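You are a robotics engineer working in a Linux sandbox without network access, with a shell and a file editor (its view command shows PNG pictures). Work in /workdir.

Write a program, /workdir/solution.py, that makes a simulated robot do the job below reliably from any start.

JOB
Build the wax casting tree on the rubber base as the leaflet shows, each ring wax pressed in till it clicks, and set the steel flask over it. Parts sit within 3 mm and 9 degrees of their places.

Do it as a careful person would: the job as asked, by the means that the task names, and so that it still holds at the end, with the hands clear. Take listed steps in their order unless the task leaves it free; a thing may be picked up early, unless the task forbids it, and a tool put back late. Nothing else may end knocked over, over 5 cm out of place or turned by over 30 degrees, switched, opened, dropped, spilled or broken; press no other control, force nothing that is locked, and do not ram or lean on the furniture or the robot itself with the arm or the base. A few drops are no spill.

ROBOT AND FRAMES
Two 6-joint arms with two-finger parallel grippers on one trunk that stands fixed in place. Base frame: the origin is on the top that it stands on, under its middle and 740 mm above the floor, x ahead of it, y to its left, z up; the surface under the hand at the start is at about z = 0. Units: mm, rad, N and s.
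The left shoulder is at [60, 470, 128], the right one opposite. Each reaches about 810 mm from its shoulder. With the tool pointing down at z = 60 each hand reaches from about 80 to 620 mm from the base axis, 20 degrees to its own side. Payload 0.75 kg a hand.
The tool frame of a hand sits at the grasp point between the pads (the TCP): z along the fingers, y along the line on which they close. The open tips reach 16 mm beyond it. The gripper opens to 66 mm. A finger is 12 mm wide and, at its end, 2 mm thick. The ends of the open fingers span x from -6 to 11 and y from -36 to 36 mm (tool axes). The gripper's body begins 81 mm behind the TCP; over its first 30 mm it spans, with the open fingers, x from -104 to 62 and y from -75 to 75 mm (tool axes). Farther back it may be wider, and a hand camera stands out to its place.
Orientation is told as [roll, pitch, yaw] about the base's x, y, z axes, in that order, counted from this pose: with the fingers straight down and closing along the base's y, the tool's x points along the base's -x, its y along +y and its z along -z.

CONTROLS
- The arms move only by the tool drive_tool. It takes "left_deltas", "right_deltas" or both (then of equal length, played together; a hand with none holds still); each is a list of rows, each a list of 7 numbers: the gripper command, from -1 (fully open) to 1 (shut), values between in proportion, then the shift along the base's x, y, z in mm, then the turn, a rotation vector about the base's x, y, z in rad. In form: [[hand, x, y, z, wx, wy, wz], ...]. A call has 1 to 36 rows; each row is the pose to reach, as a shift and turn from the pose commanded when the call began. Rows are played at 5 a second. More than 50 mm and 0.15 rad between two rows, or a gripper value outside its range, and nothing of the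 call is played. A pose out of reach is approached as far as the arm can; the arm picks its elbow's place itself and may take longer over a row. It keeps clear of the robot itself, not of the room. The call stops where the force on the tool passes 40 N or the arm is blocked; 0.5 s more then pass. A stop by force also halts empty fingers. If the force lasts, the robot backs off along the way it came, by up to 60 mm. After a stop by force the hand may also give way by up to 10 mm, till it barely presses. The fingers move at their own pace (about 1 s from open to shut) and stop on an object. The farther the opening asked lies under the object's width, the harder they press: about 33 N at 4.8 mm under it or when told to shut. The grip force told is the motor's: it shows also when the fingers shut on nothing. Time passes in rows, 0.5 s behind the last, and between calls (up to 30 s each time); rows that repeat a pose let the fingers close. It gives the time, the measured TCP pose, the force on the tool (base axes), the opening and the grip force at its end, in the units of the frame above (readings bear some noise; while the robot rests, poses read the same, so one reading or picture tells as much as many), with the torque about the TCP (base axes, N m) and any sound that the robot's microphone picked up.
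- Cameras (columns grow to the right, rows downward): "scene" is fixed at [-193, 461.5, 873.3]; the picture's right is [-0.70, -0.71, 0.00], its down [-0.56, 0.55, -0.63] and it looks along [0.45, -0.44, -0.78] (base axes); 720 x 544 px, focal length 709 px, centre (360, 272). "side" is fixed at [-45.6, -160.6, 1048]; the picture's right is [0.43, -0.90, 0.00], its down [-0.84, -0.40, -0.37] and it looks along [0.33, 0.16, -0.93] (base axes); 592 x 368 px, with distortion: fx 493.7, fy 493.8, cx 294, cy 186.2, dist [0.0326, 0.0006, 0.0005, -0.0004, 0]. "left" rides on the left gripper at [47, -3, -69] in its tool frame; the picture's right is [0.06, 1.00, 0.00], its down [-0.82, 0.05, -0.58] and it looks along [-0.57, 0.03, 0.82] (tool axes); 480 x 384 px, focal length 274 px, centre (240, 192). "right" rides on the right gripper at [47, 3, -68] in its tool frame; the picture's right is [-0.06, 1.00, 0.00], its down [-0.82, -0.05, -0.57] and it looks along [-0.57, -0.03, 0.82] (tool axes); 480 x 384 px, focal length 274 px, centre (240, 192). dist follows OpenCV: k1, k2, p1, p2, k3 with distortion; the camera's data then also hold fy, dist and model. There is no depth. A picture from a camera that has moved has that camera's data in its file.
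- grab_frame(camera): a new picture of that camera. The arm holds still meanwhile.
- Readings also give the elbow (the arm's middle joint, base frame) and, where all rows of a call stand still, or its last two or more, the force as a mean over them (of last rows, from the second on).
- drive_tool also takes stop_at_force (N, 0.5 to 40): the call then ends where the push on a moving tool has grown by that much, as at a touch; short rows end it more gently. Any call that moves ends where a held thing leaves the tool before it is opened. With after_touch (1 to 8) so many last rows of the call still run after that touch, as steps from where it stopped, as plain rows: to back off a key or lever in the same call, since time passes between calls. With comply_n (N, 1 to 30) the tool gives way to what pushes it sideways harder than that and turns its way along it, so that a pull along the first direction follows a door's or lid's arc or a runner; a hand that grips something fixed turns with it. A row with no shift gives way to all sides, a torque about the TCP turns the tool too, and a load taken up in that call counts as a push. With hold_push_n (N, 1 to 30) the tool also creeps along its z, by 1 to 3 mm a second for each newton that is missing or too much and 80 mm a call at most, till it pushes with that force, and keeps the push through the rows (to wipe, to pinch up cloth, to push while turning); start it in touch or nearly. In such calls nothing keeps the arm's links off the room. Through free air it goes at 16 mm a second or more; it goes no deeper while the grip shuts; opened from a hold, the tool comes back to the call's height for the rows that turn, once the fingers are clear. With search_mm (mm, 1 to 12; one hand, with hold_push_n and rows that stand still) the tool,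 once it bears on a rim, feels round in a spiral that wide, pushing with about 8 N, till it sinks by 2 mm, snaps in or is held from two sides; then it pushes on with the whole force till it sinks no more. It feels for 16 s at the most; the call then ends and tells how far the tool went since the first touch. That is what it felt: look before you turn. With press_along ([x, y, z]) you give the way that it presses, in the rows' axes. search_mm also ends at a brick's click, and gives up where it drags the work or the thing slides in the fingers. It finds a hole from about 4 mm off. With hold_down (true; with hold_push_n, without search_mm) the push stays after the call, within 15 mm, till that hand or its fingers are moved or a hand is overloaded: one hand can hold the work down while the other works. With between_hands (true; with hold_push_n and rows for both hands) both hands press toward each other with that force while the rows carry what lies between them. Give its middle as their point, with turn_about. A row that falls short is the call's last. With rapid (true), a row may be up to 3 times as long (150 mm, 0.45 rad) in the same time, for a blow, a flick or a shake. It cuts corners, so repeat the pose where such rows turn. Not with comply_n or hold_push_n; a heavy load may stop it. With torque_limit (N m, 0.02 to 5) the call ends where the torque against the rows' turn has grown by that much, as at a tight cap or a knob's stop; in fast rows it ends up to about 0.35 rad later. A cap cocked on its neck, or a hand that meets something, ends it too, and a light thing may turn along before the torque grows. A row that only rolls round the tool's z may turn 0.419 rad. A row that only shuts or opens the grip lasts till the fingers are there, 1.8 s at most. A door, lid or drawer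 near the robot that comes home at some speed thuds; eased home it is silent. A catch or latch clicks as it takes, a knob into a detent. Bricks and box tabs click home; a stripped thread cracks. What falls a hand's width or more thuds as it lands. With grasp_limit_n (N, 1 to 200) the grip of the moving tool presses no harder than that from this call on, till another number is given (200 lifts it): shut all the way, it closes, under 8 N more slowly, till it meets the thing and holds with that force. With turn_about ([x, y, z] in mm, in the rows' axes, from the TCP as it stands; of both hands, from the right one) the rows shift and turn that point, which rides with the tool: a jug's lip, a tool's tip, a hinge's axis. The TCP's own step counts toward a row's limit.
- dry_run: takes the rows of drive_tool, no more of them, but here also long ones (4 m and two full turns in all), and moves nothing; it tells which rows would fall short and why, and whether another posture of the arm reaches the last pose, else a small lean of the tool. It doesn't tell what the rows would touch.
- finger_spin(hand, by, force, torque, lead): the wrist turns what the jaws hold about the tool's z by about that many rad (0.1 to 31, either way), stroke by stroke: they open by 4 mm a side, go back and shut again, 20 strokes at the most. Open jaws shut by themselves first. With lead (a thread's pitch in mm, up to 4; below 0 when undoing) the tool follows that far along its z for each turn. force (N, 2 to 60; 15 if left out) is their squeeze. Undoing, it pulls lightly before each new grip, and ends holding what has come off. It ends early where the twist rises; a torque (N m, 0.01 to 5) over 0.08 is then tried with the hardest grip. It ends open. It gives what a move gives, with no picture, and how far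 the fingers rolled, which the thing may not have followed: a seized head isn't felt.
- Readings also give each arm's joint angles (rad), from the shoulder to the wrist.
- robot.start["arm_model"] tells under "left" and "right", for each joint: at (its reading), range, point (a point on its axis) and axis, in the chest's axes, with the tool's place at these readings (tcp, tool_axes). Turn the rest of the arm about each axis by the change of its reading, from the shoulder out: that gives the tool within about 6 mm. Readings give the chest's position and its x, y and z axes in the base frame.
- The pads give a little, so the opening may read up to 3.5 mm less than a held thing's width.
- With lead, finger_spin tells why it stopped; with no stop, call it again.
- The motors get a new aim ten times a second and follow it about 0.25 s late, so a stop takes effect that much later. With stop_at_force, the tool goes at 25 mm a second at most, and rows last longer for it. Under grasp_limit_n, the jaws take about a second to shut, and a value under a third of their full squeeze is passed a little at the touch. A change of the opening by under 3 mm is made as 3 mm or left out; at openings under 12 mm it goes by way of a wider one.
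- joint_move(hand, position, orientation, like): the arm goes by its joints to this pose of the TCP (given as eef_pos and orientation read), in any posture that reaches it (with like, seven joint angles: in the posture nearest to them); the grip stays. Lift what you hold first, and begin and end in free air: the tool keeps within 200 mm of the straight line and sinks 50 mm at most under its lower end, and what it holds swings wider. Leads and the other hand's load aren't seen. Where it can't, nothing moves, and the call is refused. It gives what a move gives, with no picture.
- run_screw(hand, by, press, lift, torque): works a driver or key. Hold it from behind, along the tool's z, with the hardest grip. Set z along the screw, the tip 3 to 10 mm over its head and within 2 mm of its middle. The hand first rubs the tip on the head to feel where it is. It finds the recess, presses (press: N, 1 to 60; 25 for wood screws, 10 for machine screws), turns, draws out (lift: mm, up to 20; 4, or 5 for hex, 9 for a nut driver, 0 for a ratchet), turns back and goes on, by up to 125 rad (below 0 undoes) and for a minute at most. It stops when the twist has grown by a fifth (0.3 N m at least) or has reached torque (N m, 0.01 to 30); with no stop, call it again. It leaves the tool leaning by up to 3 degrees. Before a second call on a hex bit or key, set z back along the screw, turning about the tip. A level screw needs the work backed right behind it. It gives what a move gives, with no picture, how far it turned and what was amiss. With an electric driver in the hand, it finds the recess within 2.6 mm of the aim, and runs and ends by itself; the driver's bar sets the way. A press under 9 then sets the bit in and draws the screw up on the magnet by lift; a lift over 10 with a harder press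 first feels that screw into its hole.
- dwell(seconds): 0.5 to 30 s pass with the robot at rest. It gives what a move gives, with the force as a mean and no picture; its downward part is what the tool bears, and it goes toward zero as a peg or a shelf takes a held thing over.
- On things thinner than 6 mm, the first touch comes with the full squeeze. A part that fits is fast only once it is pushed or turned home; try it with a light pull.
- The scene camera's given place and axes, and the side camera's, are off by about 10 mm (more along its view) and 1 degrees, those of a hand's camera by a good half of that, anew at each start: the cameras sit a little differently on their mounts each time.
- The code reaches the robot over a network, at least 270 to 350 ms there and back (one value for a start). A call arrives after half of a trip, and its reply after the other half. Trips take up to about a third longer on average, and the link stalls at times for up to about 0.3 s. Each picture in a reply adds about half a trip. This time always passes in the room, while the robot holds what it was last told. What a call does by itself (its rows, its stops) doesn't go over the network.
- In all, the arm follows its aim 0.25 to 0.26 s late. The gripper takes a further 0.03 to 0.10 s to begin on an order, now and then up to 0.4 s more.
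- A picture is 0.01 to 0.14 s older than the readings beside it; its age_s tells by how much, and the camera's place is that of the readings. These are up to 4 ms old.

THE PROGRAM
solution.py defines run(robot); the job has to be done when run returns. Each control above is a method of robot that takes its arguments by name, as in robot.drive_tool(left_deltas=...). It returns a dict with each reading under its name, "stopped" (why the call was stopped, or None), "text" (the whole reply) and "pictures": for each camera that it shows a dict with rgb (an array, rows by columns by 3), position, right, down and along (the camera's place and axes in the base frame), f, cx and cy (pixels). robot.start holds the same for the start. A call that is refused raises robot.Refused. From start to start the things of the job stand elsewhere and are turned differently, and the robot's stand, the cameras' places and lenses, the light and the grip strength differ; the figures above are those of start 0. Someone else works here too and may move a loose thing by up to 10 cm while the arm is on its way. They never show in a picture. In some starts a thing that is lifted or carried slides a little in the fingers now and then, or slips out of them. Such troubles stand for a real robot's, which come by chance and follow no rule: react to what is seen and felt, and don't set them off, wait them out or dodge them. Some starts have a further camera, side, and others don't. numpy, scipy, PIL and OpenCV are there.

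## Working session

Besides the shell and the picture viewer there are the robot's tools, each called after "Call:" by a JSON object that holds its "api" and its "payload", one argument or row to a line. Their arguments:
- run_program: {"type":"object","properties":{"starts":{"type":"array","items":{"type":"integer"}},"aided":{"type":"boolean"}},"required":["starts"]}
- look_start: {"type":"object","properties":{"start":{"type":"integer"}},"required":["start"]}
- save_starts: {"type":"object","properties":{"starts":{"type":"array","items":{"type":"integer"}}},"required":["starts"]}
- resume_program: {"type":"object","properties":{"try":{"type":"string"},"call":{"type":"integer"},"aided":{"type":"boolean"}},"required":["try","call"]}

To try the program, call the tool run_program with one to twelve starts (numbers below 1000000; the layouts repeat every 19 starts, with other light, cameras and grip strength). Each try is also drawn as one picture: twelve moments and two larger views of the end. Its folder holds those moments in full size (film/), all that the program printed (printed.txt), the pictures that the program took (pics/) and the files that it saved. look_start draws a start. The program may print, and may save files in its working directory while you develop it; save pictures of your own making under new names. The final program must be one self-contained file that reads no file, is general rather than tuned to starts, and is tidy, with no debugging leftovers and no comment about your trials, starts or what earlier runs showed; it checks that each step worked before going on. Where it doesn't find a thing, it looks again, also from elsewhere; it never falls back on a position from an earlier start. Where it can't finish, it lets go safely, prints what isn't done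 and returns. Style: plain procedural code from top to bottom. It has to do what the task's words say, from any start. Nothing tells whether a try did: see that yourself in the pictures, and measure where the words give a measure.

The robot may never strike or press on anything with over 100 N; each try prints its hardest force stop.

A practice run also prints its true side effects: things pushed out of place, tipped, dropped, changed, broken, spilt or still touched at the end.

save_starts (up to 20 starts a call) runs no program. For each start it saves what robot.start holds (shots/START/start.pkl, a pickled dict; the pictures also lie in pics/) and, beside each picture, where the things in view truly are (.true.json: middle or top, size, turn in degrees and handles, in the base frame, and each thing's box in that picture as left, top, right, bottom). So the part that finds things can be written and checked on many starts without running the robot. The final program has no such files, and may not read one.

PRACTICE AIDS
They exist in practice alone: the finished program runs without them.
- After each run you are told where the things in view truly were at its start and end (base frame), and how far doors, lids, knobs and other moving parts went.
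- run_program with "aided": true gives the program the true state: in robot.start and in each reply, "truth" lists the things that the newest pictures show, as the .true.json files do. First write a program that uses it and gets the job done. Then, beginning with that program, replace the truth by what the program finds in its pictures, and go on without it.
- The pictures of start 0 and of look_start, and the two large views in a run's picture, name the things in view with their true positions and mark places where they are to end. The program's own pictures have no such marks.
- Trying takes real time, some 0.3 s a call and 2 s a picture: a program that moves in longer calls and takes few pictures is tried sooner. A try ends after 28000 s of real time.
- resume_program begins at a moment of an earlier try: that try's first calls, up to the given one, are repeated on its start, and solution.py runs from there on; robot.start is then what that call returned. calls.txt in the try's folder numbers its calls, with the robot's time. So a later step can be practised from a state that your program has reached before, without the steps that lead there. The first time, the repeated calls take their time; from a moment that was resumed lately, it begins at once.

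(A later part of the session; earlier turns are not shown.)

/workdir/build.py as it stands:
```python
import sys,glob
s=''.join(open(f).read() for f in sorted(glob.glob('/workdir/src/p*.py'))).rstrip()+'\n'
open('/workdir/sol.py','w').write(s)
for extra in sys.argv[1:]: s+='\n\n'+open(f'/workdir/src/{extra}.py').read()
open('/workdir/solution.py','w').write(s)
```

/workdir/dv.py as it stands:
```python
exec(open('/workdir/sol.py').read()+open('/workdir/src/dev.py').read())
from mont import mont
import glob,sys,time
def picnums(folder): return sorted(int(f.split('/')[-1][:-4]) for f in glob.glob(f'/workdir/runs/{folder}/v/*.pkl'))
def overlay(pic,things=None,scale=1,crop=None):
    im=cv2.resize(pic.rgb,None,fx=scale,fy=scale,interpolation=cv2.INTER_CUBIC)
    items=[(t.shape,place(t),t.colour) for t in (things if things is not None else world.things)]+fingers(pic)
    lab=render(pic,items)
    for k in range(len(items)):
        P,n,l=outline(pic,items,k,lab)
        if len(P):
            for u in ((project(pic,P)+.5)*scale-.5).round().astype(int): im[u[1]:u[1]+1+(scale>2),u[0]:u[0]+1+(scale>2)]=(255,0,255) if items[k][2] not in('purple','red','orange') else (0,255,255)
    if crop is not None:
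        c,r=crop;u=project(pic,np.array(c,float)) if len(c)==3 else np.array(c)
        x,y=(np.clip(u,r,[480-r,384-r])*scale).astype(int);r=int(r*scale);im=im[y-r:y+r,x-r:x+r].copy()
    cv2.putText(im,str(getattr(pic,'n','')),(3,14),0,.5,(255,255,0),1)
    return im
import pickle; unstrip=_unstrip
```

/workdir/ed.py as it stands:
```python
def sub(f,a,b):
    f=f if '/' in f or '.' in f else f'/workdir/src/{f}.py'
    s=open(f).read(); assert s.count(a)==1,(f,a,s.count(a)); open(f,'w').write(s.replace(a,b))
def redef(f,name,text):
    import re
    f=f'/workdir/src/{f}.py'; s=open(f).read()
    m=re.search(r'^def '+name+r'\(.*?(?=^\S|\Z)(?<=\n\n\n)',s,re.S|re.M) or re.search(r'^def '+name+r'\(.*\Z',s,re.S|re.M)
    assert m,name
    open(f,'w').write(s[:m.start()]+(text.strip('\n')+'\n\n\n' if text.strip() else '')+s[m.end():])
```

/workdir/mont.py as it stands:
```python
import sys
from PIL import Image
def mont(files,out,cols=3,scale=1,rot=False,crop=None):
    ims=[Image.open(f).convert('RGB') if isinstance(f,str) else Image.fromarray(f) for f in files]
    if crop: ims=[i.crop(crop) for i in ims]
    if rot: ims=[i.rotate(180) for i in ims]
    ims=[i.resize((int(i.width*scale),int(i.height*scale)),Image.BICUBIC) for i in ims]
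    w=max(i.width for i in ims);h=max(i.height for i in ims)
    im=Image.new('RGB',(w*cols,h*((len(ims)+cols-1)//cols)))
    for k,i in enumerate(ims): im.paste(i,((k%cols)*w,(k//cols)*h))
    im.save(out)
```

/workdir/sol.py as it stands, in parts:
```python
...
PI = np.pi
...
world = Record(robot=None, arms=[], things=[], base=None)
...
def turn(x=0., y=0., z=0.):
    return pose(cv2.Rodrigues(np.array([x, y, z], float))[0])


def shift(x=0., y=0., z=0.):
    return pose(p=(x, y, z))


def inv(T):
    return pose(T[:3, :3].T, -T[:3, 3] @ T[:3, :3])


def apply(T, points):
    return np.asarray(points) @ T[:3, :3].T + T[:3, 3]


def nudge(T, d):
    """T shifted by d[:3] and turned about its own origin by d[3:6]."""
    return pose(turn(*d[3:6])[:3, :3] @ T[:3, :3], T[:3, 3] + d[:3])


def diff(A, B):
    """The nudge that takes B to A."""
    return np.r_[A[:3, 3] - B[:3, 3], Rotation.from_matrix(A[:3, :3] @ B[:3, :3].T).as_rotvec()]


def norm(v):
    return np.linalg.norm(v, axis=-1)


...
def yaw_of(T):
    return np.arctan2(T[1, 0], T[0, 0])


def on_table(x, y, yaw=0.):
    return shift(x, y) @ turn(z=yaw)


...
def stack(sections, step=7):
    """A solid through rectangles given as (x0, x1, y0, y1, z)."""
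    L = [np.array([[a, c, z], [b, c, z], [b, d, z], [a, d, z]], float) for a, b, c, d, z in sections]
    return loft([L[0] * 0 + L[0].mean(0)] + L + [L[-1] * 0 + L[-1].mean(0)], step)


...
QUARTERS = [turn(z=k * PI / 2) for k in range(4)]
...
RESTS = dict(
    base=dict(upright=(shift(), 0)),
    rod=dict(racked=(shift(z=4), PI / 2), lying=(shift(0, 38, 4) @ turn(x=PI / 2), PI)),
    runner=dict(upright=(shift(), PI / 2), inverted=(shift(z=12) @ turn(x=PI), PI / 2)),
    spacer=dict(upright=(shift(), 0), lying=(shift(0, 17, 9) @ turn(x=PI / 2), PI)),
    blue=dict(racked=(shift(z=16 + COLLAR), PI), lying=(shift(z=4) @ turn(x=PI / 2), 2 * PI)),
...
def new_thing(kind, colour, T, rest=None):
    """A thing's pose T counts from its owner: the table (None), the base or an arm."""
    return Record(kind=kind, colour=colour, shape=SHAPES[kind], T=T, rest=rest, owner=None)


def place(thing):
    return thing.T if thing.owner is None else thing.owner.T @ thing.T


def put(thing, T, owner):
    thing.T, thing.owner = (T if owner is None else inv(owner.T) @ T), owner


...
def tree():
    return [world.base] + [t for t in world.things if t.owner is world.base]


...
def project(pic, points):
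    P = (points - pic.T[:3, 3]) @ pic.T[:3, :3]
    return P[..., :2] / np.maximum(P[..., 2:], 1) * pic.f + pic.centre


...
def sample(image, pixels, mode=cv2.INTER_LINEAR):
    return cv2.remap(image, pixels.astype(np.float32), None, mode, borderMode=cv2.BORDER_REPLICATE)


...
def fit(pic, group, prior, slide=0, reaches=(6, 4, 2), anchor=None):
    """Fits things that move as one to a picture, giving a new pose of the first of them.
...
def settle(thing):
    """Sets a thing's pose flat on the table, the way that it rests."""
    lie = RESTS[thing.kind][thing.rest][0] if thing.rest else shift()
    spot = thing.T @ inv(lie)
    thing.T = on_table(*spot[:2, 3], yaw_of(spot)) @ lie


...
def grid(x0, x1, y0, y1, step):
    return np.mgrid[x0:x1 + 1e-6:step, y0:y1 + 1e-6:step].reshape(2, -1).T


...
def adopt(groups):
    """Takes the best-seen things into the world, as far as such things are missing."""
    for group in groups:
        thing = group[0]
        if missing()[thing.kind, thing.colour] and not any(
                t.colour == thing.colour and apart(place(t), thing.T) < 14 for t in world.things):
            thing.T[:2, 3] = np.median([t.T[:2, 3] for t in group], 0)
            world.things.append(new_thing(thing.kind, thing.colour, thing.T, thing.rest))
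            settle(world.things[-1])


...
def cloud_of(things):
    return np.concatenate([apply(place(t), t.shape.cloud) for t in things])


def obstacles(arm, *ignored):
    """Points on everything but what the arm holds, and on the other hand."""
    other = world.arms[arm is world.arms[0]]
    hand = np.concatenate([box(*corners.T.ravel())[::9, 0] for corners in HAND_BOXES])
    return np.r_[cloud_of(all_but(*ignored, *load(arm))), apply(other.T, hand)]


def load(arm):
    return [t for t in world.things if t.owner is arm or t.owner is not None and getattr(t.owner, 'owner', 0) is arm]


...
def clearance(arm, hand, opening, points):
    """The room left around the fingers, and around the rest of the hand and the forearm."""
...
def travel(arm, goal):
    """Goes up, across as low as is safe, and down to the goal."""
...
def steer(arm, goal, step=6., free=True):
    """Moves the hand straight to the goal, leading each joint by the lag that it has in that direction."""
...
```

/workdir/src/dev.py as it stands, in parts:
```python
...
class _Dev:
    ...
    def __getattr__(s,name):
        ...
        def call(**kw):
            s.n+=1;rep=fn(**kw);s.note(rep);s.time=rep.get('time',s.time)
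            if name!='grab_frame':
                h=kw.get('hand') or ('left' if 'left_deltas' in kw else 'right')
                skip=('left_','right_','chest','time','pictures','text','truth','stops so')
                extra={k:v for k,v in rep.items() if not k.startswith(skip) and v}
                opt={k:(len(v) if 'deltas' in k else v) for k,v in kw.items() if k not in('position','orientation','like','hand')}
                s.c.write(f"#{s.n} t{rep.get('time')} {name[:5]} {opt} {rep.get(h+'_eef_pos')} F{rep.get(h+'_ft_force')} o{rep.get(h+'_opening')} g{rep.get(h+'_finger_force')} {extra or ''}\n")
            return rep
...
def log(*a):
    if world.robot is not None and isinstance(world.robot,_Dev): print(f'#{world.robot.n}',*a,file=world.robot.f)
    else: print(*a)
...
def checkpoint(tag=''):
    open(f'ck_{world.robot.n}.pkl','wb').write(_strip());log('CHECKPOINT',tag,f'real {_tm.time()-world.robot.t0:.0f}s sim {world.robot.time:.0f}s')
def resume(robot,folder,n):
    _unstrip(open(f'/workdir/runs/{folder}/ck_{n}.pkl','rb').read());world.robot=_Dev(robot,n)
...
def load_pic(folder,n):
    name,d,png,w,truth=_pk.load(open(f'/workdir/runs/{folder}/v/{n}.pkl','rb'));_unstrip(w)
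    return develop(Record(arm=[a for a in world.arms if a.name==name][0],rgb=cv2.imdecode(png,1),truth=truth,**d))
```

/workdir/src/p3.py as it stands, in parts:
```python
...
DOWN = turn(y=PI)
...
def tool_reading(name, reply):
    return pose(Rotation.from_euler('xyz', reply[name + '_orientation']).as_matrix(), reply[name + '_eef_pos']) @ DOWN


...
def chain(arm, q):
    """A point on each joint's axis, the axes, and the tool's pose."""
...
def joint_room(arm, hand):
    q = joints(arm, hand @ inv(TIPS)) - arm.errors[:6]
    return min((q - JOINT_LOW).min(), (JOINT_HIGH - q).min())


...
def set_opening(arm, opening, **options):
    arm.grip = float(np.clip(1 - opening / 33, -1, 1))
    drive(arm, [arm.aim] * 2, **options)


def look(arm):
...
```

Call:
{"api": "resume_program", "payload": {
  "try": "011_start0",
  "call": 46
}}

```text
start 0: the program ran to its end; ended at 283 s after 122 calls; force stops 0; side effects: none; picture: runs/014_start0/film.png
truly, at the start (base frame, mm): rubber sprue base middle [222.0, 23.0, 11.0], turned -16.0 degrees; red sprue rod middle [360.0, 120.0, 42.0], turned -90.0 degrees; orange wax runner middle [100.0, 189.0, 6.0], turned 65.0 degrees; red wax spacer middle [405.0, -145.0, 17.0], turned 177.0 degrees; yellow wax runner middle [442.0, 409.0, 6.0], turned -158.0 degrees; steel casting flask middle [372.0, -364.0, 60.0], turned -162.0 degrees; blue ring wax middle [270.0, 310.0, 25.0], turned 0.0 degrees; blue ring wax middle [270.0, 270.0, 25.0], turned 0.0 degrees; blue ring wax middle [270.0, 230.0, 25.0], turned 0.0 degrees; blue ring wax middle [270.0, 190.0, 25.0], turned 0.0 degrees; green ring wax middle [247.0, -87.0, 4.0], turned 140.0 degrees; green ring wax middle [416.0, -50.0, 4.0],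 turned -109.0 degrees; green ring wax middle [116.0, -90.0, 4.0], turned 36.0 degrees; green ring wax middle [407.0, 3.0, 4.0], turned -64.0 degrees; purple ring wax middle [311.0, -221.0, 5.0], turned -68.0 degrees; casting leaflet middle [586.0, 73.0, 133.0], turned -84.0 degrees
truly, at the end (base frame, mm): rubber sprue base middle [222.0, 23.0, 11.0], turned -16.0 degrees; red sprue rod middle [360.0, 120.0, 42.0], turned -90.0 degrees; orange wax runner middle [100.0, 189.0, 6.0], turned 65.0 degrees; red wax spacer middle [405.0, -145.0, 17.0], turned 177.0 degrees; yellow wax runner middle [442.0, 409.0, 6.0], turned -158.0 degrees; steel casting flask middle [372.0, -364.0, 60.0], turned -162.0 degrees; blue ring wax middle [270.0, 310.0, 25.0], turned 0.0 degrees; blue ring wax middle [270.0, 270.0, 25.0], turned 0.0 degrees; blue ring wax middle [270.0, 230.0, 25.0], turned 0.0 degrees; blue ring wax middle [270.0, 190.0, 25.0], turned 0.0 degrees; green ring wax middle [247.0, -87.0, 4.0], turned 140.0 degrees; green ring wax middle [416.0, -50.0, 4.0], turned -109.0 degrees; green ring wax middle [116.0, -90.0, 4.0], turned 36.0 degrees; green ring wax middle [407.0, 3.0, 4.0], turned -64.0 degrees; purple ring wax middle [311.0, -221.0, 5.0], turned -68.0 degrees; casting leaflet middle [586.0, 73.0, 133.0], turned -84.0 degrees
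[[ 2.8  0.7  0.6  0.6 -0.4  0.2  0.1  0.1 -0.2 -0.2  0.2 -0.5  0.8  0.9  0.2]
 [ 1.2  0.5  0.1  1.5 -0.1  0.4 -1.1  0.  -0.2 -1.   0.  -0.5 -0.5 -0.3 -0.2]]
mean [ 0.17 -0.17  0.51  0.17  0.14 -0.15 -0.04 -0.11 -0.18 -0.2   0.07 -0.17  0.13  0.26  0.15]
sd [0.67 0.49 0.75 0.71 0.46 0.71 0.53 0.41 0.69 0.3  0.45 0.38 0.66 0.73 0.94]
[[ 3. 24. 13.  3.  5.  5.]
 [-1.  3. -1. -3. -3. -1.]]
[[ 1.  -0.8  4.   0.7 -0.3  1.   0.2  0.1  1.9  0.3  0.   1.9  1.3 -0.   4.5]
 [ 1.6 -0.8  5.6 -0.4  0.2  0.1  1.4  0.2  2.7  0.6 -0.1 -1.  -0.3  0.1  0.4]]
mean [ 0.18 -0.15  0.6  -0.4  -0.12 -0.64  0.11  0.08  1.02 -0.08 -0.08 -0.14  0.08 -0.05 -0.23]
sd [0.77 0.75 1.33 0.54 0.53 0.93 0.67 0.37 2.03 0.61 0.51 0.96 1.01 0.55 1.69]
[[ 1. 40.  9.  1.  5.  2.]
 [-3. 10. -3. -4.  1. -6.]]
```

```bash
cd /workdir
python3 - <<'EOF'
from ed import *
redef('p1','trust','''
def trust(sigmas, frame=np.eye(4), T=None):
    """Information matrix of a pose T that may shift along and turn about the frame's axes by so much."""
    A = np.kron(np.eye(2), frame[:3, :3].T)
    if T is not None:
        A[:3, 3:] = np.cross(frame[:3, 3] - T[:3, 3], frame[:3, :3].T)
    return A.T @ np.diag(np.asarray(sigmas, float) ** -2) @ A
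''')
redef('p4','settle','''
def settled(thing):
    """A thing's pose set flat on the table, the way that it rests."""
    lie = RESTS[thing.kind][thing.rest][0] if thing.rest else shift()
    spot = thing.T @ inv(lie)
    return on_table(*spot[:2, 3], yaw_of(spot)) @ lie


def holder_of(thing):
    """The rack or block in which a thing stands, if any."""
    for t in world.things:
        if thing.rest == 'racked' and t.colour == 'wood':
            if (abs(apply(inv(t.T), thing.T[:3, 3])) < t.shape.cloud.max(0))[:2].all():
                return t
''')
sub('p4',"""            world.things.append(new_thing(thing.kind, thing.colour, thing.T, thing.rest))
            settle(world.things[-1])
""","""            if holder_of(thing):
                thing.T[:3, :3] = holder_of(thing).T[:3, :3]
            world.things.append(new_thing(thing.kind, thing.colour, settled(thing), thing.rest))
""")
EOF
cat > src/p6.py <<'EOF'
# ---------------------------------------------------------------- planning

TILTS = (0, .25, -.25, .5, -.5)
ROUND = np.arange(12) * PI / 6
# How far each kind of thing rises above its goal before it is let down, and the hand above it before a grasp.
HOVER = dict(rod=40, runner=80, spacer=62, flask=135)


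def fan(point, yaws, tilts, width, depth=0., cost=0.):
    """Grasps about a point of a thing: the hand's pose in the thing's frame, the width, and a price."""
    return [Record(T=point @ turn(z=yaw) @ turn(y=tilt) @ DOWN @ shift(z=depth), width=width,
                   cost=cost + 6 * abs(tilt) - tilt) for yaw in yaws for tilt in tilts]


def grasps(kind):
    if kind == 'rod':
        return fan(shift(z=33), ROUND[::3], TILTS + (.785,), 8.)
    if kind == 'runner':
        return [g for tilt in TILTS for g in fan(shift(z=6 + 4.9 * abs(tilt)), ROUND[::3], [tilt], 16.5)]
    if kind == 'spacer':
        return fan(shift(z=24), ROUND, TILTS + (.785,), 17.8)
    if kind in ('flask', 'base'):
        point, width = (shift(0, 44.2, 104), 2.) if kind == 'flask' else (shift(0, 50, 8), 5.)
        return [g for bearing in ROUND for g in fan(turn(z=bearing) @ point, (0, PI), TILTS, width)]
    across = fan(shift(z=-1.5), (PI / 2, -PI / 2), TILTS + (.785, .95, 1.25, PI / 2), 21.4, 2.5)
    return across + (fan(shift(z=7), (0, PI), TILTS, 7.7, 2.5) if kind == 'blue' else [])


def pose_cost(arm, hand, opening, points, rise):
    """How awkward a pose of the hand is; infinite where it is out of reach or would touch something."""
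    room = min(joint_room(arm, hand), joint_room(arm, shift(z=rise) @ hand))
    if room < .03:
        return np.inf
    by_fingers, by_body = clearance(arm, hand, opening, points)
    if by_fingers < 1.5 or by_body < 6:
        return np.inf
    return .25 / room + 8 / by_fingers + 30 / by_body


def best_grasp(thing, goals, arms=None):
    """The least awkward way for one arm to take a thing from where it rests to one of the goals."""
    best = Record(cost=np.inf)
    for arm in arms or world.arms:
        points = obstacles(arm, thing)
        ways = [(g.cost + pose_cost(arm, place(thing) @ g.T, g.width + 10, points, 35), g) for g in grasps(thing.kind)]
        for cost, grasp in sorted(ways, key=lambda w: w[0]):
            for goal in goals if cost < best.cost else []:
                total = cost + pose_cost(arm, goal @ grasp.T, grasp.width + 5, points, HOVER.get(thing.kind, 30))
                if total < best.cost:
                    best = Record(cost=total, arm=arm, grasp=grasp, goal=goal)
    return best if best.cost < np.inf else None


# ---------------------------------------------------------------- watching

def refit(pic, thing, slide=0):
    """Updates a resting thing, with all that is mounted on it, from a picture; tells whether it shows."""
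    group = tree() if thing is world.base else [thing]
    round_ = len(group) == 1 and (not thing.rest or not RESTS[thing.kind][thing.rest][1])
    swivel = 1e-4 if round_ else .02 if thing.rest == 'racked' else .1
    result = fit(pic, group, trust([6, 6, 1.5, .01, .01, swivel]), slide, anchor=settled(thing))
    log('refit', thing.kind, f'{result.score:.2f} {result.length:.0f}', diff(result.T, thing.T) * DEG, result.T[:3, 3])
    if result.score < .55 or result.length < 30:
        return False
    thing.T = result.T
    return True


def refit_held(pic, thing, slide=0):
    """Updates where a thing sits between the fingers; tells whether it shows there."""
    result = fit(pic, [thing], trust([1.5, .3, 1., .02, .06, .02], pic.hand, place(thing)), slide, (8, 5, 3, 2),
                 pic.hand @ thing.gripped)
    log('held', thing.kind, f'{result.score:.2f} {result.length:.0f}', diff(inv(pic.hand) @ result.T, thing.gripped) * DEG)
    if result.score < .55 or result.length < 30:
        return False
    put(thing, result.T, pic.arm)
    return True


def find_hole(pic):
    """Turns the base's model till its square hole lies on the dark square in the picture."""
    side = np.c_[np.full(7, 4.3), np.linspace(-3.4, 3.4, 7), np.full(7, 22.)]
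    pairs = np.stack([np.concatenate([apply(Q, side + [d, 0, 0]) for Q in QUARTERS]) for d in (-.6, .6)])
    spots, found = np.c_[grid(-1.5, 1.5, -1.5, 1.5, .25), np.zeros(169)], []
    for yaw in np.arange(-45, 45, .5) * PI / 180:
        points = apply(world.base.T, apply(turn(z=yaw), pairs)[:, None] + spots[:, None])
        inner, outer = (sample(pic.luma, project(pic, p)) for p in points)
        found.append((((outer - inner) / (outer + inner + 10)).mean(1).max(), yaw))
    merit, yaw = max(found)
    log('hole', f'{merit:.2f} {min(found)[0]:.2f}', np.degrees(yaw), np.degrees(yaw_of(world.base.T) + yaw) % 90)
    world.base.T = world.base.T @ turn(z=yaw)


DEG = np.r_[1, 1, 1, 57.3, 57.3, 57.3]


EOF
cat > src/p7.py <<'EOF'
# ---------------------------------------------------------------- handling

def settle_at(arm, goal, tolerance=1., tries=4):
    for _ in range(tries):
        steer(arm, goal)
        if norm(diff(arm.T, goal) * [1, 1, .6, 30, 30, 30]) < tolerance:
            break


def pick(arm, thing, grasp):
    top = cloud_of([thing])[:, 2].max()
    rise = top - (place(thing) @ grasp.T)[2, 3]
    set_opening(arm, grasp.width + 16)
    travel(arm, shift(z=rise + 30) @ place(thing) @ grasp.T)
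    refit(look(arm), thing, 25)
    settle_at(arm, shift(z=rise + 8) @ place(thing) @ grasp.T, 1.5)
    refit(look(arm), thing)
    settle_at(arm, shift(z=3) @ place(thing) @ grasp.T)
    refit(look(arm), thing)
    steer(arm, shift(z=-1) @ place(thing) @ grasp.T, free=False)
    set_opening(arm, 0)
    log('gripped', thing.kind, arm.opening, diff(inv(arm.T) @ thing.T, inv(grasp.T)) * DEG)
    d = diff(inv(arm.T) @ thing.T @ grasp.T, np.eye(4)) * [1, 0, 1, 0, 1, 0]
    thing.T = thing.gripped = nudge(np.eye(4), d) @ inv(grasp.T)
    thing.owner = arm
    refit_held(look(arm), thing)
    steer(arm, shift(z=32) @ arm.T)
    refit_held(look(arm), thing, 10)


EOF
cat > src/e1.py <<'EOF'
def find(kind,colour=None): return [t for t in world.things if t.kind==kind and colour in(None,t.colour) and t.owner is None]
def run(robot):
    resume(robot,'011_start0',46)
    base=world.base=find('base')[0];rod=find('rod')[0];rod.T[:3,:3]=holder_of(rod).T[:3,:3]
    arm=world.arms[0]
    for yaw in(-1.2,-.6):
        travel(arm,on_table(*base.T[:2,3],yaw)@shift(20,0,55)@DOWN);p=look(arm);refit(p,base,20);find_hole(p)
    t0=_tm.time();plan=best_grasp(rod,[base.T@Q@shift(z=10) for Q in QUARTERS]);log('plan',plan.cost,plan.arm.name,_tm.time()-t0)
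    pick(arm,rod,plan.grasp);world.seat=inv(base.T)@plan.goal
    for h in(40,17):
        (travel if h>20 else settle_at)(arm,base.T@world.seat@shift(z=h)@inv(rod.T))
        p=look(arm);refit(p,base,20);refit_held(p,rod)
        if h>20: find_hole(p)
    checkpoint('hover')
    print(open('log.txt').read())
EOF
python3 build.py dev e1
```

```text
(no output)
```

Call:
{"api": "resume_program", "payload": {
  "try": "011_start0",
  "call": 46,
  "aided": true
}}

```text
start 0: the program ran to its end; ended at 117 s after 27 calls; force stops 0; side effects: tree rod is still touched; picture: runs/015_start0/film.png
truly, at the start (base frame, mm): rubber sprue base middle [222.0, 23.0, 11.0], turned -16.0 degrees; red sprue rod middle [360.0, 120.0, 42.0], turned -90.0 degrees; orange wax runner middle [100.0, 189.0, 6.0], turned 65.0 degrees; red wax spacer middle [405.0, -145.0, 17.0], turned 177.0 degrees; yellow wax runner middle [442.0, 409.0, 6.0], turned -158.0 degrees; steel casting flask middle [372.0, -364.0, 60.0], turned -162.0 degrees; blue ring wax middle [270.0, 310.0, 25.0], turned 0.0 degrees; blue ring wax middle [270.0, 270.0, 25.0], turned 0.0 degrees; blue ring wax middle [270.0, 230.0, 25.0], turned 0.0 degrees; blue ring wax middle [270.0, 190.0, 25.0], turned 0.0 degrees; green ring wax middle [247.0, -87.0, 4.0], turned 140.0 degrees; green ring wax middle [416.0, -50.0, 4.0], turned -109.0 degrees; green ring wax middle [116.0, -90.0, 4.0], turned 36.0 degrees; green ring wax middle [407.0, 3.0, 4.0], turned -64.0 degrees; purple ring wax middle [311.0, -221.0, 5.0], turned -68.0 degrees; casting leaflet middle [586.0, 73.0, 133.0], turned -84.0 degrees
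truly, at the end (base frame, mm): rubber sprue base middle [222.0, 23.0, 11.0], turned -16.0 degrees; red sprue rod middle [220.0, 22.0, 63.0], turned 73.0 degrees; orange wax runner middle [100.0, 189.0, 6.0], turned 65.0 degrees; red wax spacer middle [405.0, -145.0, 17.0], turned 177.0 degrees; yellow wax runner middle [442.0, 409.0, 6.0], turned -158.0 degrees; steel casting flask middle [372.0, -364.0, 60.0], turned -162.0 degrees; blue ring wax middle [270.0, 310.0, 25.0], turned 0.0 degrees; blue ring wax middle [270.0, 270.0, 25.0], turned 0.0 degrees; blue ring wax middle [270.0, 230.0, 25.0], turned 0.0 degrees; blue ring wax middle [270.0, 190.0, 25.0], turned 0.0 degrees; green ring wax middle [247.0, -87.0, 4.0], turned 140.0 degrees; green ring wax middle [416.0, -50.0, 4.0], turned -109.0 degrees; green ring wax middle [116.0, -90.0, 4.0], turned 36.0 degrees; green ring wax middle [407.0, 3.0, 4.0], turned -64.0 degrees; purple ring wax middle [311.0, -221.0, 5.0], turned -68.0 degrees; casting leaflet middle [586.0, 73.0, 133.0], turned -84.0 degrees
#48 refit base 1.00 486 [-0.91  0.84  0.86 -0.02  0.04 -0.  ] [224.58  23.51   0.86]
#48 hole 0.57 0.18 -15.5 73.38811224843738
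#50 refit base 1.00 511 [-0.24  0.46 -0.14 -0.02 -0.01 -0.  ] [224.33  23.97   0.73]
#50 hole 0.58 0.23 1.0 74.38809820852283
#50 plan 2.7954339565035307 left 0.10331940650939941
#53 refit rod 0.92 132 [-1.06 -0.61 -0.72 -0.06 -0.05  0.04] [361.44 122.     3.28]
#58 refit rod 0.93 156 [ 0.27  0.24 -0.36  0.09  0.03  0.03] [361.72 122.24   2.92]
#61 refit rod 0.97 312 [ 0.86 -0.3  -0.39  0.02  0.04  0.17] [362.57 121.94   2.53]
#63 gripped rod 6.9 [ 2.25  0.54 -1.23 -0.09  0.09  0.09]
#64 held rod 0.89 332 [ 1.21  0.37 -0.66 -0.63  1.27  0.22]
#66 held rod 0.83 392 [ 0.75  0.32 -0.66 -0.53  0.89  0.1 ]
#68 refit base 1.00 331 [-0.42 -0.45 -0.23  0.   -0.02 -0.  ] [223.91  23.53   0.49]
#68 held rod 0.90 389 [ 0.54  0.18 -0.95 -0.33  0.44 -0.07]
#68 hole 0.61 0.24 -1.0 73.38809648411228
#73 refit base 1.00 347 [ 0.15  0.3   0.25  0.01 -0.   -0.  ] [224.06  23.82   0.75]
#73 held rod 0.85 389 [ 0.65  0.08 -1.   -0.2   0.49  0.12]
#73 CHECKPOINT hover real 35s sim 116s
```

```bash
cd /workdir && cat > show.py <<'EOF'
# show.py folder n[,n..] [scale] [crop radius] [cols] ; crop centred on the held thing / fingertips ; add 'r' to n for raw
from dv import *
f=sys.argv[1];f=[d.split('/')[-1] for d in sorted(glob.glob(f'/workdir/runs/*{f}*'))][-1]
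sc=float(sys.argv[3]) if len(sys.argv)>3 else 1;r=int(sys.argv[4]) if len(sys.argv)>4 else 0;ims=[]
for n in sys.argv[2].split(','):
    pic=load_pic(f,int(n.rstrip('r')))
    ims.append(overlay(pic,[] if 'r' in n else None,sc,(apply(pic.hand,[0,0,15]),r) if r else None))
mont(ims,'/workdir/pics/m.png',int(sys.argv[5]) if len(sys.argv)>5 else max(1,min(len(ims),1500//ims[0].shape[1])))
EOF
python3 show.py 015 50,58,61,64,68,73; cut -c1-170 runs/015_start0/replies.txt | sed 's/{"left joints allow[^]]*]//' | tail -14
```

```text
#54 t86.2 drive {'left_deltas': 5} [363.1, 123.0, 100.4] F[8.2, -9.8, 0.7] o23.8 g0.1 }
#55 t87.6 drive {'left_deltas': 3} [361.3, 122.2, 100.7] F[3.4, -5.5, -2.9] o23.8 g0.2 }
#56 t89.1 drive {'left_deltas': 3} [362.2, 122.7, 101.3] F[-2.9, 2.4, -3.2] o23.8 g0.1 }
#57 t90.5 drive {'left_deltas': 3} [362.8, 122.3, 102.4] F[-2.3, 2.9, -1.4] o23.8 g0.1 }
#59 t93.9 drive {'left_deltas': 10} [363.5, 121.4, 56.1] F[0.5, -1.4, 4.5] o23.8 g0.0 }
#60 t95.3 drive {'left_deltas': 3} [363.8, 120.8, 54.9] F[2.5, -2.9, 1.2] o23.8 g0.1 }
#62 t97.4 drive {'left_deltas': 3} [367.1, 120.1, 51.5] F[-5.7, 5.8, 1.0] o23.8 g0.1 }
#63 t99.0 drive {'left_deltas': 2} [367.3, 120.0, 51.0] F[-7.3, 7.4, 0.4] o6.9 g33.6 }
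#65 t102.0 drive {'left_deltas': 8} [368.4, 119.2, 81.0] F[2.2, -2.4, -6.7] o6.9 g33.0 }
#67 t108.8 drive {'left_deltas': 26} [218.3, 22.7, 106.9] F[0.7, -1.1, 3.4] o6.9 g33.6 }
#69 t111.9 drive {'left_deltas': 8} [215.6, 22.7, 74.2] F[1.9, -1.4, 3.7] o6.9 g33.2 }
#70 t113.3 drive {'left_deltas': 3} [215.7, 24.2, 72.2] F[3.6, -11.0, -2.5] o6.9 g33.7 }
#71 t114.8 drive {'left_deltas': 3} [215.8, 24.0, 72.4] F[2.8, -9.7, -4.4] o6.9 g32.8 }
#72 t116.2 drive {'left_deltas': 3} [215.5, 24.4, 73.1] F[3.8, -9.9, -3.9] o6.9 g33.3 }
```

View /workdir/pics/m.png

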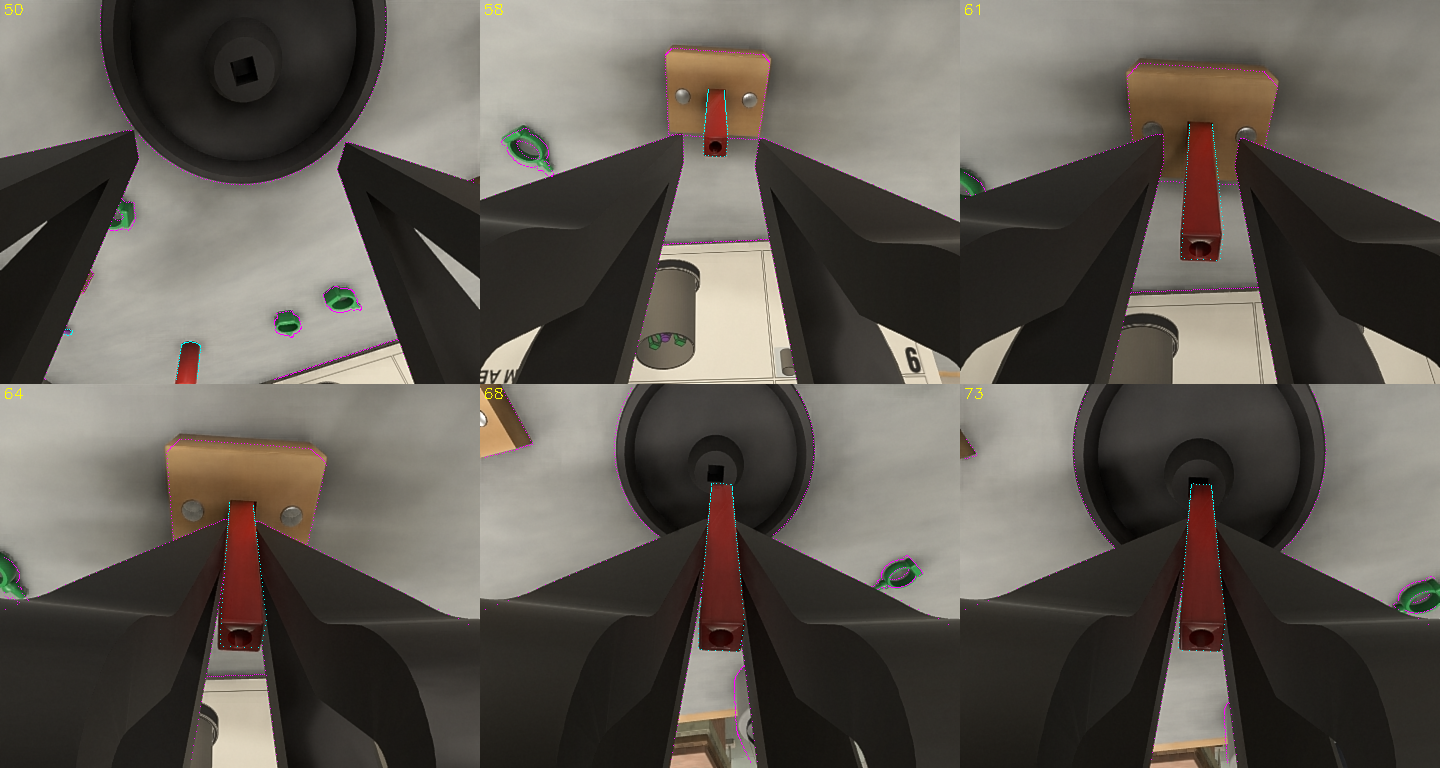

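```bash
cd /workdir && python3 - <<'EOF'
from ed import *
sub('dev',"skip=('left_','right_',","skip=('left_','right_','left joints','right joints',")
s=open('src/dev.py').read()+'''def find(kind,colour=None): return [t for t in world.things if t.kind==kind and colour in(None,t.colour) and t.owner is None]
def tru(word):
    return [(t['centre'],t.get('yaw'),t.get('tilt')) for t in world.robot.last_truth if word in t['name']]
'''
open('src/dev.py','w').write(s)
EOF
cat > src/e1.py <<'EOF'
def run(robot):
    resume(robot,'015_start0',73)
    base=world.base;arm=world.arms[0];rod=load(arm)[0];rng=np.random.default_rng(1)
    at=lambda h,o=(0,0):base.T@world.seat@shift(*o,h)@inv(rod.T)
    rel=lambda:diff(inv(base.T@world.seat)@place(rod),np.eye(4))*DEG
    print(rel(),tru('rod'))
    for i in range(16):
        o=rng.uniform(-.8,.8,2)
        settle_at(arm,at(16,o),1.,3);r0=rel()
        steer(arm,at(7,o),3,False);r1=rel();F=arm.reply['left_ft_force']
        p=look(arm);refit(p,base);refit_held(p,rod)
        print(world.robot.n,r0[:3].round(1),r1[:3].round(1),rel().round(1),F,tru('rod')[0][0][2],tru('base')[0][0][:2])
        steer(arm,shift(z=10)@arm.T,3,False)
        p=look(arm);refit(p,base);refit_held(p,rod)
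EOF
python3 build.py dev e1
```

```text
(no output)
```

Call:
{"api": "resume_program", "payload": {
  "try": "015_start0",
  "call": 73,
  "aided": true
}}

```text
start 0: the program ran to its end; ended at 247 s after 96 calls; force stops 0; side effects: tree rod is still touched; picture: runs/016_start0/film.png
truly, at the start (base frame, mm): rubber sprue base middle [222.0, 23.0, 11.0], turned -16.0 degrees; red sprue rod middle [360.0, 120.0, 42.0], turned -90.0 degrees; orange wax runner middle [100.0, 189.0, 6.0], turned 65.0 degrees; red wax spacer middle [405.0, -145.0, 17.0], turned 177.0 degrees; yellow wax runner middle [442.0, 409.0, 6.0], turned -158.0 degrees; steel casting flask middle [372.0, -364.0, 60.0], turned -162.0 degrees; blue ring wax middle [270.0, 310.0, 25.0], turned 0.0 degrees; blue ring wax middle [270.0, 270.0, 25.0], turned 0.0 degrees; blue ring wax middle [270.0, 230.0, 25.0], turned 0.0 degrees; blue ring wax middle [270.0, 190.0, 25.0], turned 0.0 degrees; green ring wax middle [247.0, -87.0, 4.0], turned 140.0 degrees; green ring wax middle [416.0, -50.0, 4.0], turned -109.0 degrees; green ring wax middle [116.0, -90.0, 4.0], turned 36.0 degrees; green ring wax middle [407.0, 3.0, 4.0], turned -64.0 degrees; purple ring wax middle [311.0, -221.0, 5.0], turned -68.0 degrees; casting leaflet middle [586.0, 73.0, 133.0], turned -84.0 degrees
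truly, at the end (base frame, mm): rubber sprue base middle [221.0, 22.0, 11.0], turned -16.0 degrees; red sprue rod middle [219.0, 18.0, 69.0], turned 74.0 degrees; orange wax runner middle [100.0, 189.0, 6.0], turned 65.0 degrees; red wax spacer middle [405.0, -145.0, 17.0], turned 177.0 degrees; yellow wax runner middle [442.0, 409.0, 6.0], turned -158.0 degrees; steel casting flask middle [372.0, -364.0, 60.0], turned -162.0 degrees; blue ring wax middle [270.0, 310.0, 25.0], turned 0.0 degrees; blue ring wax middle [270.0, 270.0, 25.0], turned 0.0 degrees; blue ring wax middle [270.0, 230.0, 25.0], turned 0.0 degrees; blue ring wax middle [270.0, 190.0, 25.0], turned 0.0 degrees; green ring wax middle [247.0, -87.0, 4.0], turned 140.0 degrees; green ring wax middle [416.0, -50.0, 4.0], turned -109.0 degrees; green ring wax middle [116.0, -90.0, 4.0], turned 36.0 degrees; green ring wax middle [407.0, 3.0, 4.0], turned -64.0 degrees; purple ring wax middle [311.0, -221.0, 5.0], turned -68.0 degrees; casting leaflet middle [586.0, 73.0, 133.0], turned -84.0 degrees
[-1.26 -0.82 14.21  0.3   0.07 -0.15] [([220.0, 22.0, 63.0], 73.0, 0)]
76 [-0.2  0.2 14.6] [0.7 1.8 6.7] [ 0.5  0.4  6.1  0.3 -0.5  0.2] [0.6, -1.9, 4.6] 55.0 [222.0, 23.0]
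82 [-0.3  0.4 16.5] [0.5 1.6 6.8] [ 0.4  0.4  6.  -0.4 -0.6  0.4] [0.8, -2.6, 4.5] 55.0 [222.0, 23.0]
89 [-0.8 -2.1 16.4] [-0.1 -0.7 11.1] [-0.7 -1.2  9.9  0.4  0.1  0.3] [2.5, -6.2, 9.5] 59.0 [221.0, 23.0]
95 [ 1.1  0.6 16.5] [ 1.6 -0.3 10.7] [ 0.6 -1.4 10.1  0.  -0.1  0.4] [1.5, -4.5, 13.1] 59.0 [221.0, 23.0]
102 [-0.8  0.2 15.3] [ 0.2 -0.  10.8] [-0.9 -1.5 10.2  0.   0.   0.1] [0.8, -1.2, 12.1] 59.0 [221.0, 23.0]
107 [-0.5 -0.3 16.1] [ 0.  -1.1  9.2] [-1.  -2.4 10.5 -0.1  0.   0. ] [0.7, -2.1, 2.1] 58.0 [221.0, 23.0]
112 [-0.3  0.7 16.6] [-0.   0.1 10.4] [-0.9 -1.2  9.8 -0.2 -0.1  0.1] [0.2, -0.5, 8.1] 59.0 [221.0, 23.0]
117 [ 0.2 -0.  16.2] [ 0.5 -0.7 10.7] [-0.6 -1.6 10.2 -0.1 -0.1  0.2] [1.1, -3.5, 13.1] 59.0 [221.0, 23.0]
124 [-1.3  0.7 16.2] [-0.2  0.1 10.3] [-1.  -1.1  9.8 -0.2  0.2  0.1] [0.5, 1.2, 9.4] 59.0 [221.0, 23.0]
130 [ 0.3 -0.4 16.3] [-0.4 -0.4 10.8] [-1.3 -1.5 10.1 -0.2 -0.4  0.1] [1.6, -3.5, 10.0] 59.0 [221.0, 23.0]
135 [-0.2  0.  15.3] [-0.2 -0.1 10.3] [-1.  -1.1  9.7  0.1 -0.  -0. ] [0.1, -0.9, 11.4] 59.0 [221.0, 23.0]
142 [-0.5  1.2 15.2] [ 0.7  0.4 10. ] [-0.7 -0.7  9.3 -0.1  0.2 -0.2] [0.1, -2.3, 11.0] 58.0 [221.0, 23.0]
149 [ 1.6  0.7 16. ] [0.5 1.  9.7] [-0.3 -0.4  8.9 -0.1 -0.   0.1] [1.6, -2.3, 9.6] 58.0 [221.0, 22.0]
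156 [ 0.   0.4 16.1] [ 0.5 -0.5 11.1] [-0.5 -1.5 10.2  0.2  0.1  0. ] [1.1, -3.4, 13.5] 59.0 [221.0, 22.0]
162 [-0.2  0.4 15.6] [-0.1  0.1 10.3] [-1.  -1.   9.7 -0.3 -0.1  0.1] [2.4, -6.4, 12.3] 59.0 [221.0, 22.0]
167 [ 0.3 -0.9 15.1] [ 0.4 -1.3  9.1] [-0.6 -2.6 10.4 -0.  -0.   0.4] [1.1, -1.9, 9.3] 59.0 [221.0, 22.0]
```

```bash
cd /workdir
sed -n '1,24p' runs/016_start0/log.txt | cut -c1-110; python3 show.py 016 76,76r,95r,149r,142r,167r 4 45 4
```

```text
#76 refit base 1.00 359 [-0.02 -0.18  0.13 -0.03  0.01 -0.  ] [224.05  23.64   0.88]
#76 held rod 0.86 360 [ 1.15  0.09 -0.91 -0.2   0.99  0.03]
#78 refit base 1.00 347 [ 0.33  0.04 -0.19  0.01  0.01 -0.  ] [224.38  23.68   0.69]
#78 held rod 0.88 389 [ 0.71  0.05 -1.   -0.17  0.54  0.09]
#82 refit base 1.00 353 [-0.75  0.17  0.25  0.02 -0.01 -0.  ] [223.63  23.85   0.93]
#82 held rod 0.93 360 [ 1.1   0.06 -1.   -0.18  0.88  0.02]
#84 refit base 1.00 348 [ 0.08  0.05 -0.25  0.01 -0.   -0.  ] [223.71  23.9    0.68]
#84 held rod 0.90 389 [ 0.68  0.06 -1.01 -0.16  0.53  0.06]
#89 refit base 1.00 354 [-0.12 -0.01  0.14 -0.02 -0.01 -0.  ] [223.59  23.89   0.82]
#89 held rod 0.91 390 [ 0.51 -0.2  -1.02  0.26  0.47 -0.13]
#91 refit base 1.00 345 [ 0.07  0.17 -0.    0.    0.01 -0.  ] [223.67  24.07   0.82]
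#91 held rod 0.88 387 [ 0.44 -0.15 -1.05  0.2   0.38 -0.12]
#95 refit base 1.00 354 [-0.04 -0.14 -0.09 -0.01 -0.   -0.  ] [223.63  23.92   0.73]
#95 held rod 0.90 387 [ 0.39 -0.21 -1.08  0.29  0.31 -0.13]
#97 refit base 1.00 344 [-0.02 -0.13 -0.01  0.02 -0.02  0.  ] [223.61  23.8    0.72]
#97 held rod 0.92 390 [ 0.57 -0.2  -1.05  0.29  0.48 -0.07]
#102 refit base 1.00 351 [-0.03  0.14  0.2   0.01  0.01 -0.  ] [223.58  23.94   0.92]
#102 held rod 0.89 388 [ 0.51 -0.26 -1.06  0.36  0.4  -0.07]
#104 refit base 0.99 342 [-0.01 -0.22 -0.03 -0.04  0.03 -0.  ] [223.56  23.72   0.89]
#104 held rod 0.91 387 [ 0.42 -0.2  -1.03  0.31  0.38 -0.05]
#107 refit base 0.99 354 [ 0.07  0.1  -1.38  0.05 -0.02 -0.  ] [223.63  23.82  -0.49]
#107 held rod 0.88 391 [ 0.36 -0.22 -1.58  0.33  0.32 -0.02]
#109 refit base 1.00 344 [ 0.14  0.01  1.09 -0.02 -0.01 -0.  ] [223.78  23.83   0.6 ]
#109 held rod 0.90 391 [ 0.05 -0.19 -1.99  0.29  0.09  0.05]
```

View /workdir/pics/m.png

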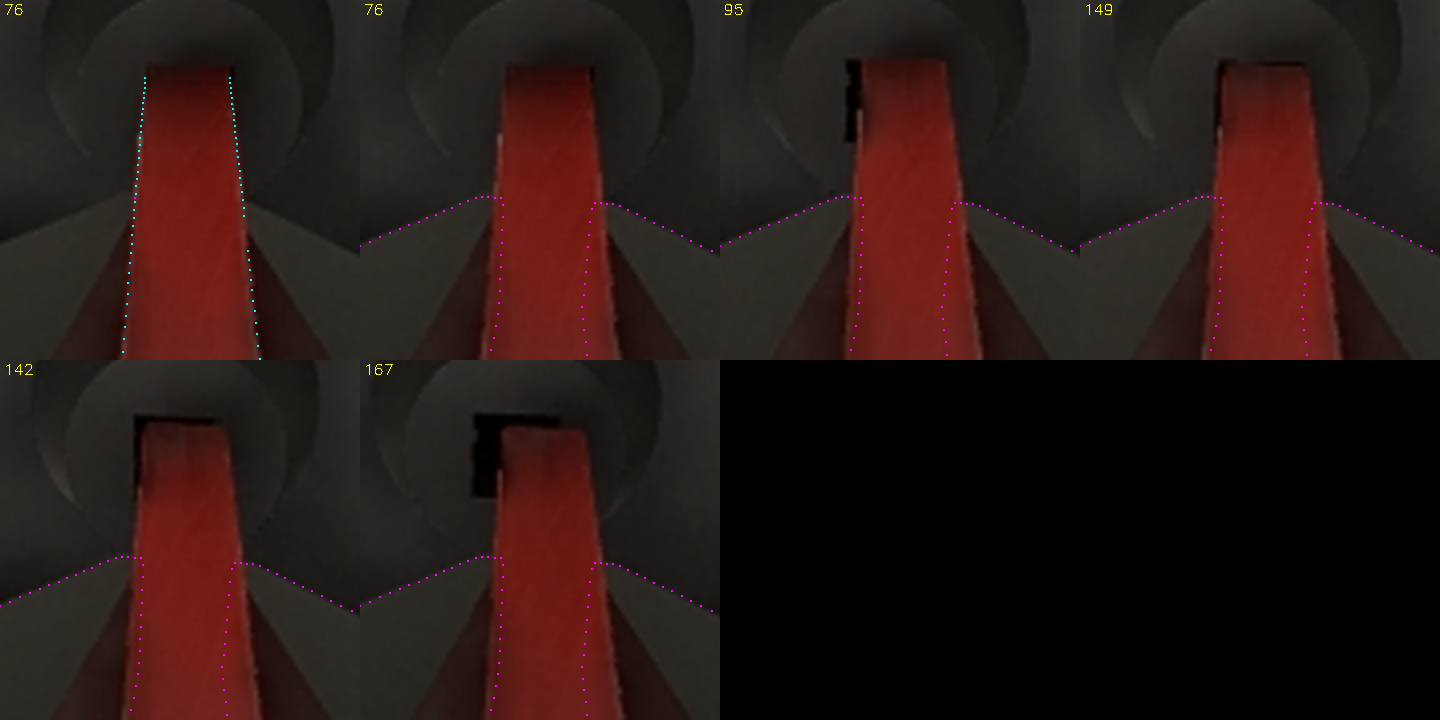

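```bash
cd /workdir && cat > a1.py <<'EOF'
from dv import *
for f,st in(('011_start0',4),('015_start0',1),('016_start0',5)):
    for n in picnums(f)[::st]:
        pic=load_pic(f,n);arm=pic.arm;r=tool_reading(arm.name,arm.reply)
        print(n,arm.name,'world',diff(pic.read,r)*[1,1,1,1e3,1e3,1e3],'tool',(inv(r)@pic.read)[:3,3],'fk',diff(chain(arm,np.delete(arm.reply[arm.name+'_joint angles'],2))[2],r)[:3].round(1))
print(arm.told_camera,world.arms[1].told_camera)
s=pickle.load(open('shots/0/start.pkl','rb'));print({k:v for k,v in s['pictures']['left'].items() if k!='rgb'})
EOF
python3 a1.py
```

```text
6 left world [-0.05 -0.25 -0.49 -0.31 -0.4   2.  ] tool [-0.08 -0.25  0.49] fk [  0.2 140.3   0.2]
14 left world [-0.42 -0.82 -0.62  0.03  1.11 -0.77] tool [-1.05 -0.17  0.32] fk [  0.  775.9   0.3]
22 left world [-0.44 -0.5  -0.51  0.51 -0.12  1.29] tool [-0.09 -0.66  0.51] fk [ -0.1 271.3   0. ]
31 right world [-0.22 -0.24  0.27  0.39  0.42 -0.25] tool [ 0.36  0.05 -0.21] fk [-0.1 -0.2  0.4]
39 right world [-0.42 -0.38  0.31  0.85 -0.16 -0.32] tool [ 0.63  0.03 -0.12] fk [-0.1 -0.1  0.2]
49 right world [-0.44 -0.35 -0.08  0.73  1.15  0.55] tool [0.48 0.3  0.08] fk [ 0.1  0.3 -0.2]
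57 right world [-0.54 -0.27 -0.7  -1.05  1.43  2.03] tool [0.42 0.43 0.7 ] fk [-0.3 -0.  -0.1]
65 right world [-0.75 -0.5  -0.19  1.18  1.89  1.81] tool [0.71 0.55 0.2 ] fk [-0.3 -0.  -0.7]
73 right world [-0.54 -0.59 -0.21  0.62  1.26  1.06] tool [0.74 0.31 0.22] fk [0.4 0.3 0.2]
81 right world [-0.37 -0.35 -0.15  0.81 -0.66  4.27] tool [0.45 0.23 0.16] fk [-0.1  0.  -0.1]
89 right world [-0.6  -0.36 -0.16 -0.3   0.39  1.06] tool [0.53 0.45 0.17] fk [-0.3 -0.3 -0.4]
97 right world [-0.4  -0.31 -0.07  1.05  2.01  0.3 ] tool [0.43 0.27 0.08] fk [-0.2  0.3  0.9]
48 left world [ 0.09 -1.08 -0.25 -1.45  0.15  2.18] tool [-1.04 -0.31  0.24] fk [ -0.  937.6  -0.3]
50 left world [-0.29  0.26 -0.99  1.26 -1.23  7.15] tool [0.38 0.04 0.99] fk [  0.4 921.   -0.1]
53 left world [-0.41 -0.02 -0.7  -1.45 -0.2   1.68] tool [ 0.4  -0.04  0.7 ] fk [  0.1 692.6  -0.5]
58 left world [-0.11  0.13 -0.49 -0.06 -0.89  1.3 ] tool [0.11 0.12 0.49] fk [ -0.5 695.6  -0.1]
61 left world [-0.21 -0.13 -0.33 -0.77 -1.23  1.9 ] tool [ 0.21 -0.13  0.33] fk [  0.1 699.1   0.7]
64 left world [-0.37 -0.18 -0.43 -1.14  0.46  1.23] tool [ 0.37 -0.18  0.43] fk [  0.1 699.6  -0.1]
66 left world [-0.34 -0.13 -0.37  0.09  0.09  2.52] tool [ 0.35 -0.13  0.36] fk [ -0.4 701.6  -0.8]
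68 left world [-1.44 -1.   -0.5  -0.42  1.88  1.56] tool [-1.13  1.34  0.5 ] fk [ -0.1 894.6   0.2]
73 left world [-1.33 -0.78 -0.6  -0.18  0.93  1.12] tool [-1.05  1.13  0.59] fk [  0.2 891.6  -0.5]
76 left world [-1.05 -1.26 -0.43 -1.09  1.48  1.51] tool [-0.65  1.51  0.42] fk [  0.6 889.3   0.2]
91 left world [-1.6  -0.77 -0.19 -1.15  1.09  2.4 ] tool [-1.31  1.19  0.19] fk [  0.  892.9   0. ]
107 left world [-1.24 -0.91 -0.69 -0.33  0.85  1.41] tool [-0.93  1.23  0.7 ] fk [ -0.1 893.9   0. ]
119 left world [-1.33 -0.96 -0.35 -0.35  0.22  2.97] tool [-1.    1.3   0.36] fk [  0.2 893.7   0.2]
135 left world [-1.36 -0.87 -0.5  -0.25 -0.21  1.98] tool [-1.05  1.22  0.5 ] fk [ -0.  891.9   0.5]
151 left world [-1.24 -0.92 -0.16  0.29  1.8   1.12] tool [-0.93  1.24  0.16] fk [ -0.3 895.3   0.3]
167 left world [-1.5  -1.27 -0.46 -0.02  2.12  2.91] tool [-1.09  1.64  0.46] fk [  0.6 895.   -0.3]
[[  0.06  -0.82  -0.57  47.48]
 [  1.     0.05   0.03  -3.26]
 [ -0.    -0.57   0.82 -68.85]
 [  0.     0.     0.     1.  ]] [[ -0.06  -0.82  -0.57  46.87]
 [  1.    -0.05  -0.03   2.33]
 [  0.    -0.57   0.82 -68.37]
 [  0.     0.     0.     1.  ]]
{'position': array([300.2, 228.6, 309. ]), 'right': array([-0.06,  1.  ,  0.01]), 'down': array([0.82, 0.04, 0.57]), 'along': array([ 0.57,  0.04, -0.82]), 'f': 274.2, 'cx': 240.0, 'cy': 192.0, 'age_s': 0.032}
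```

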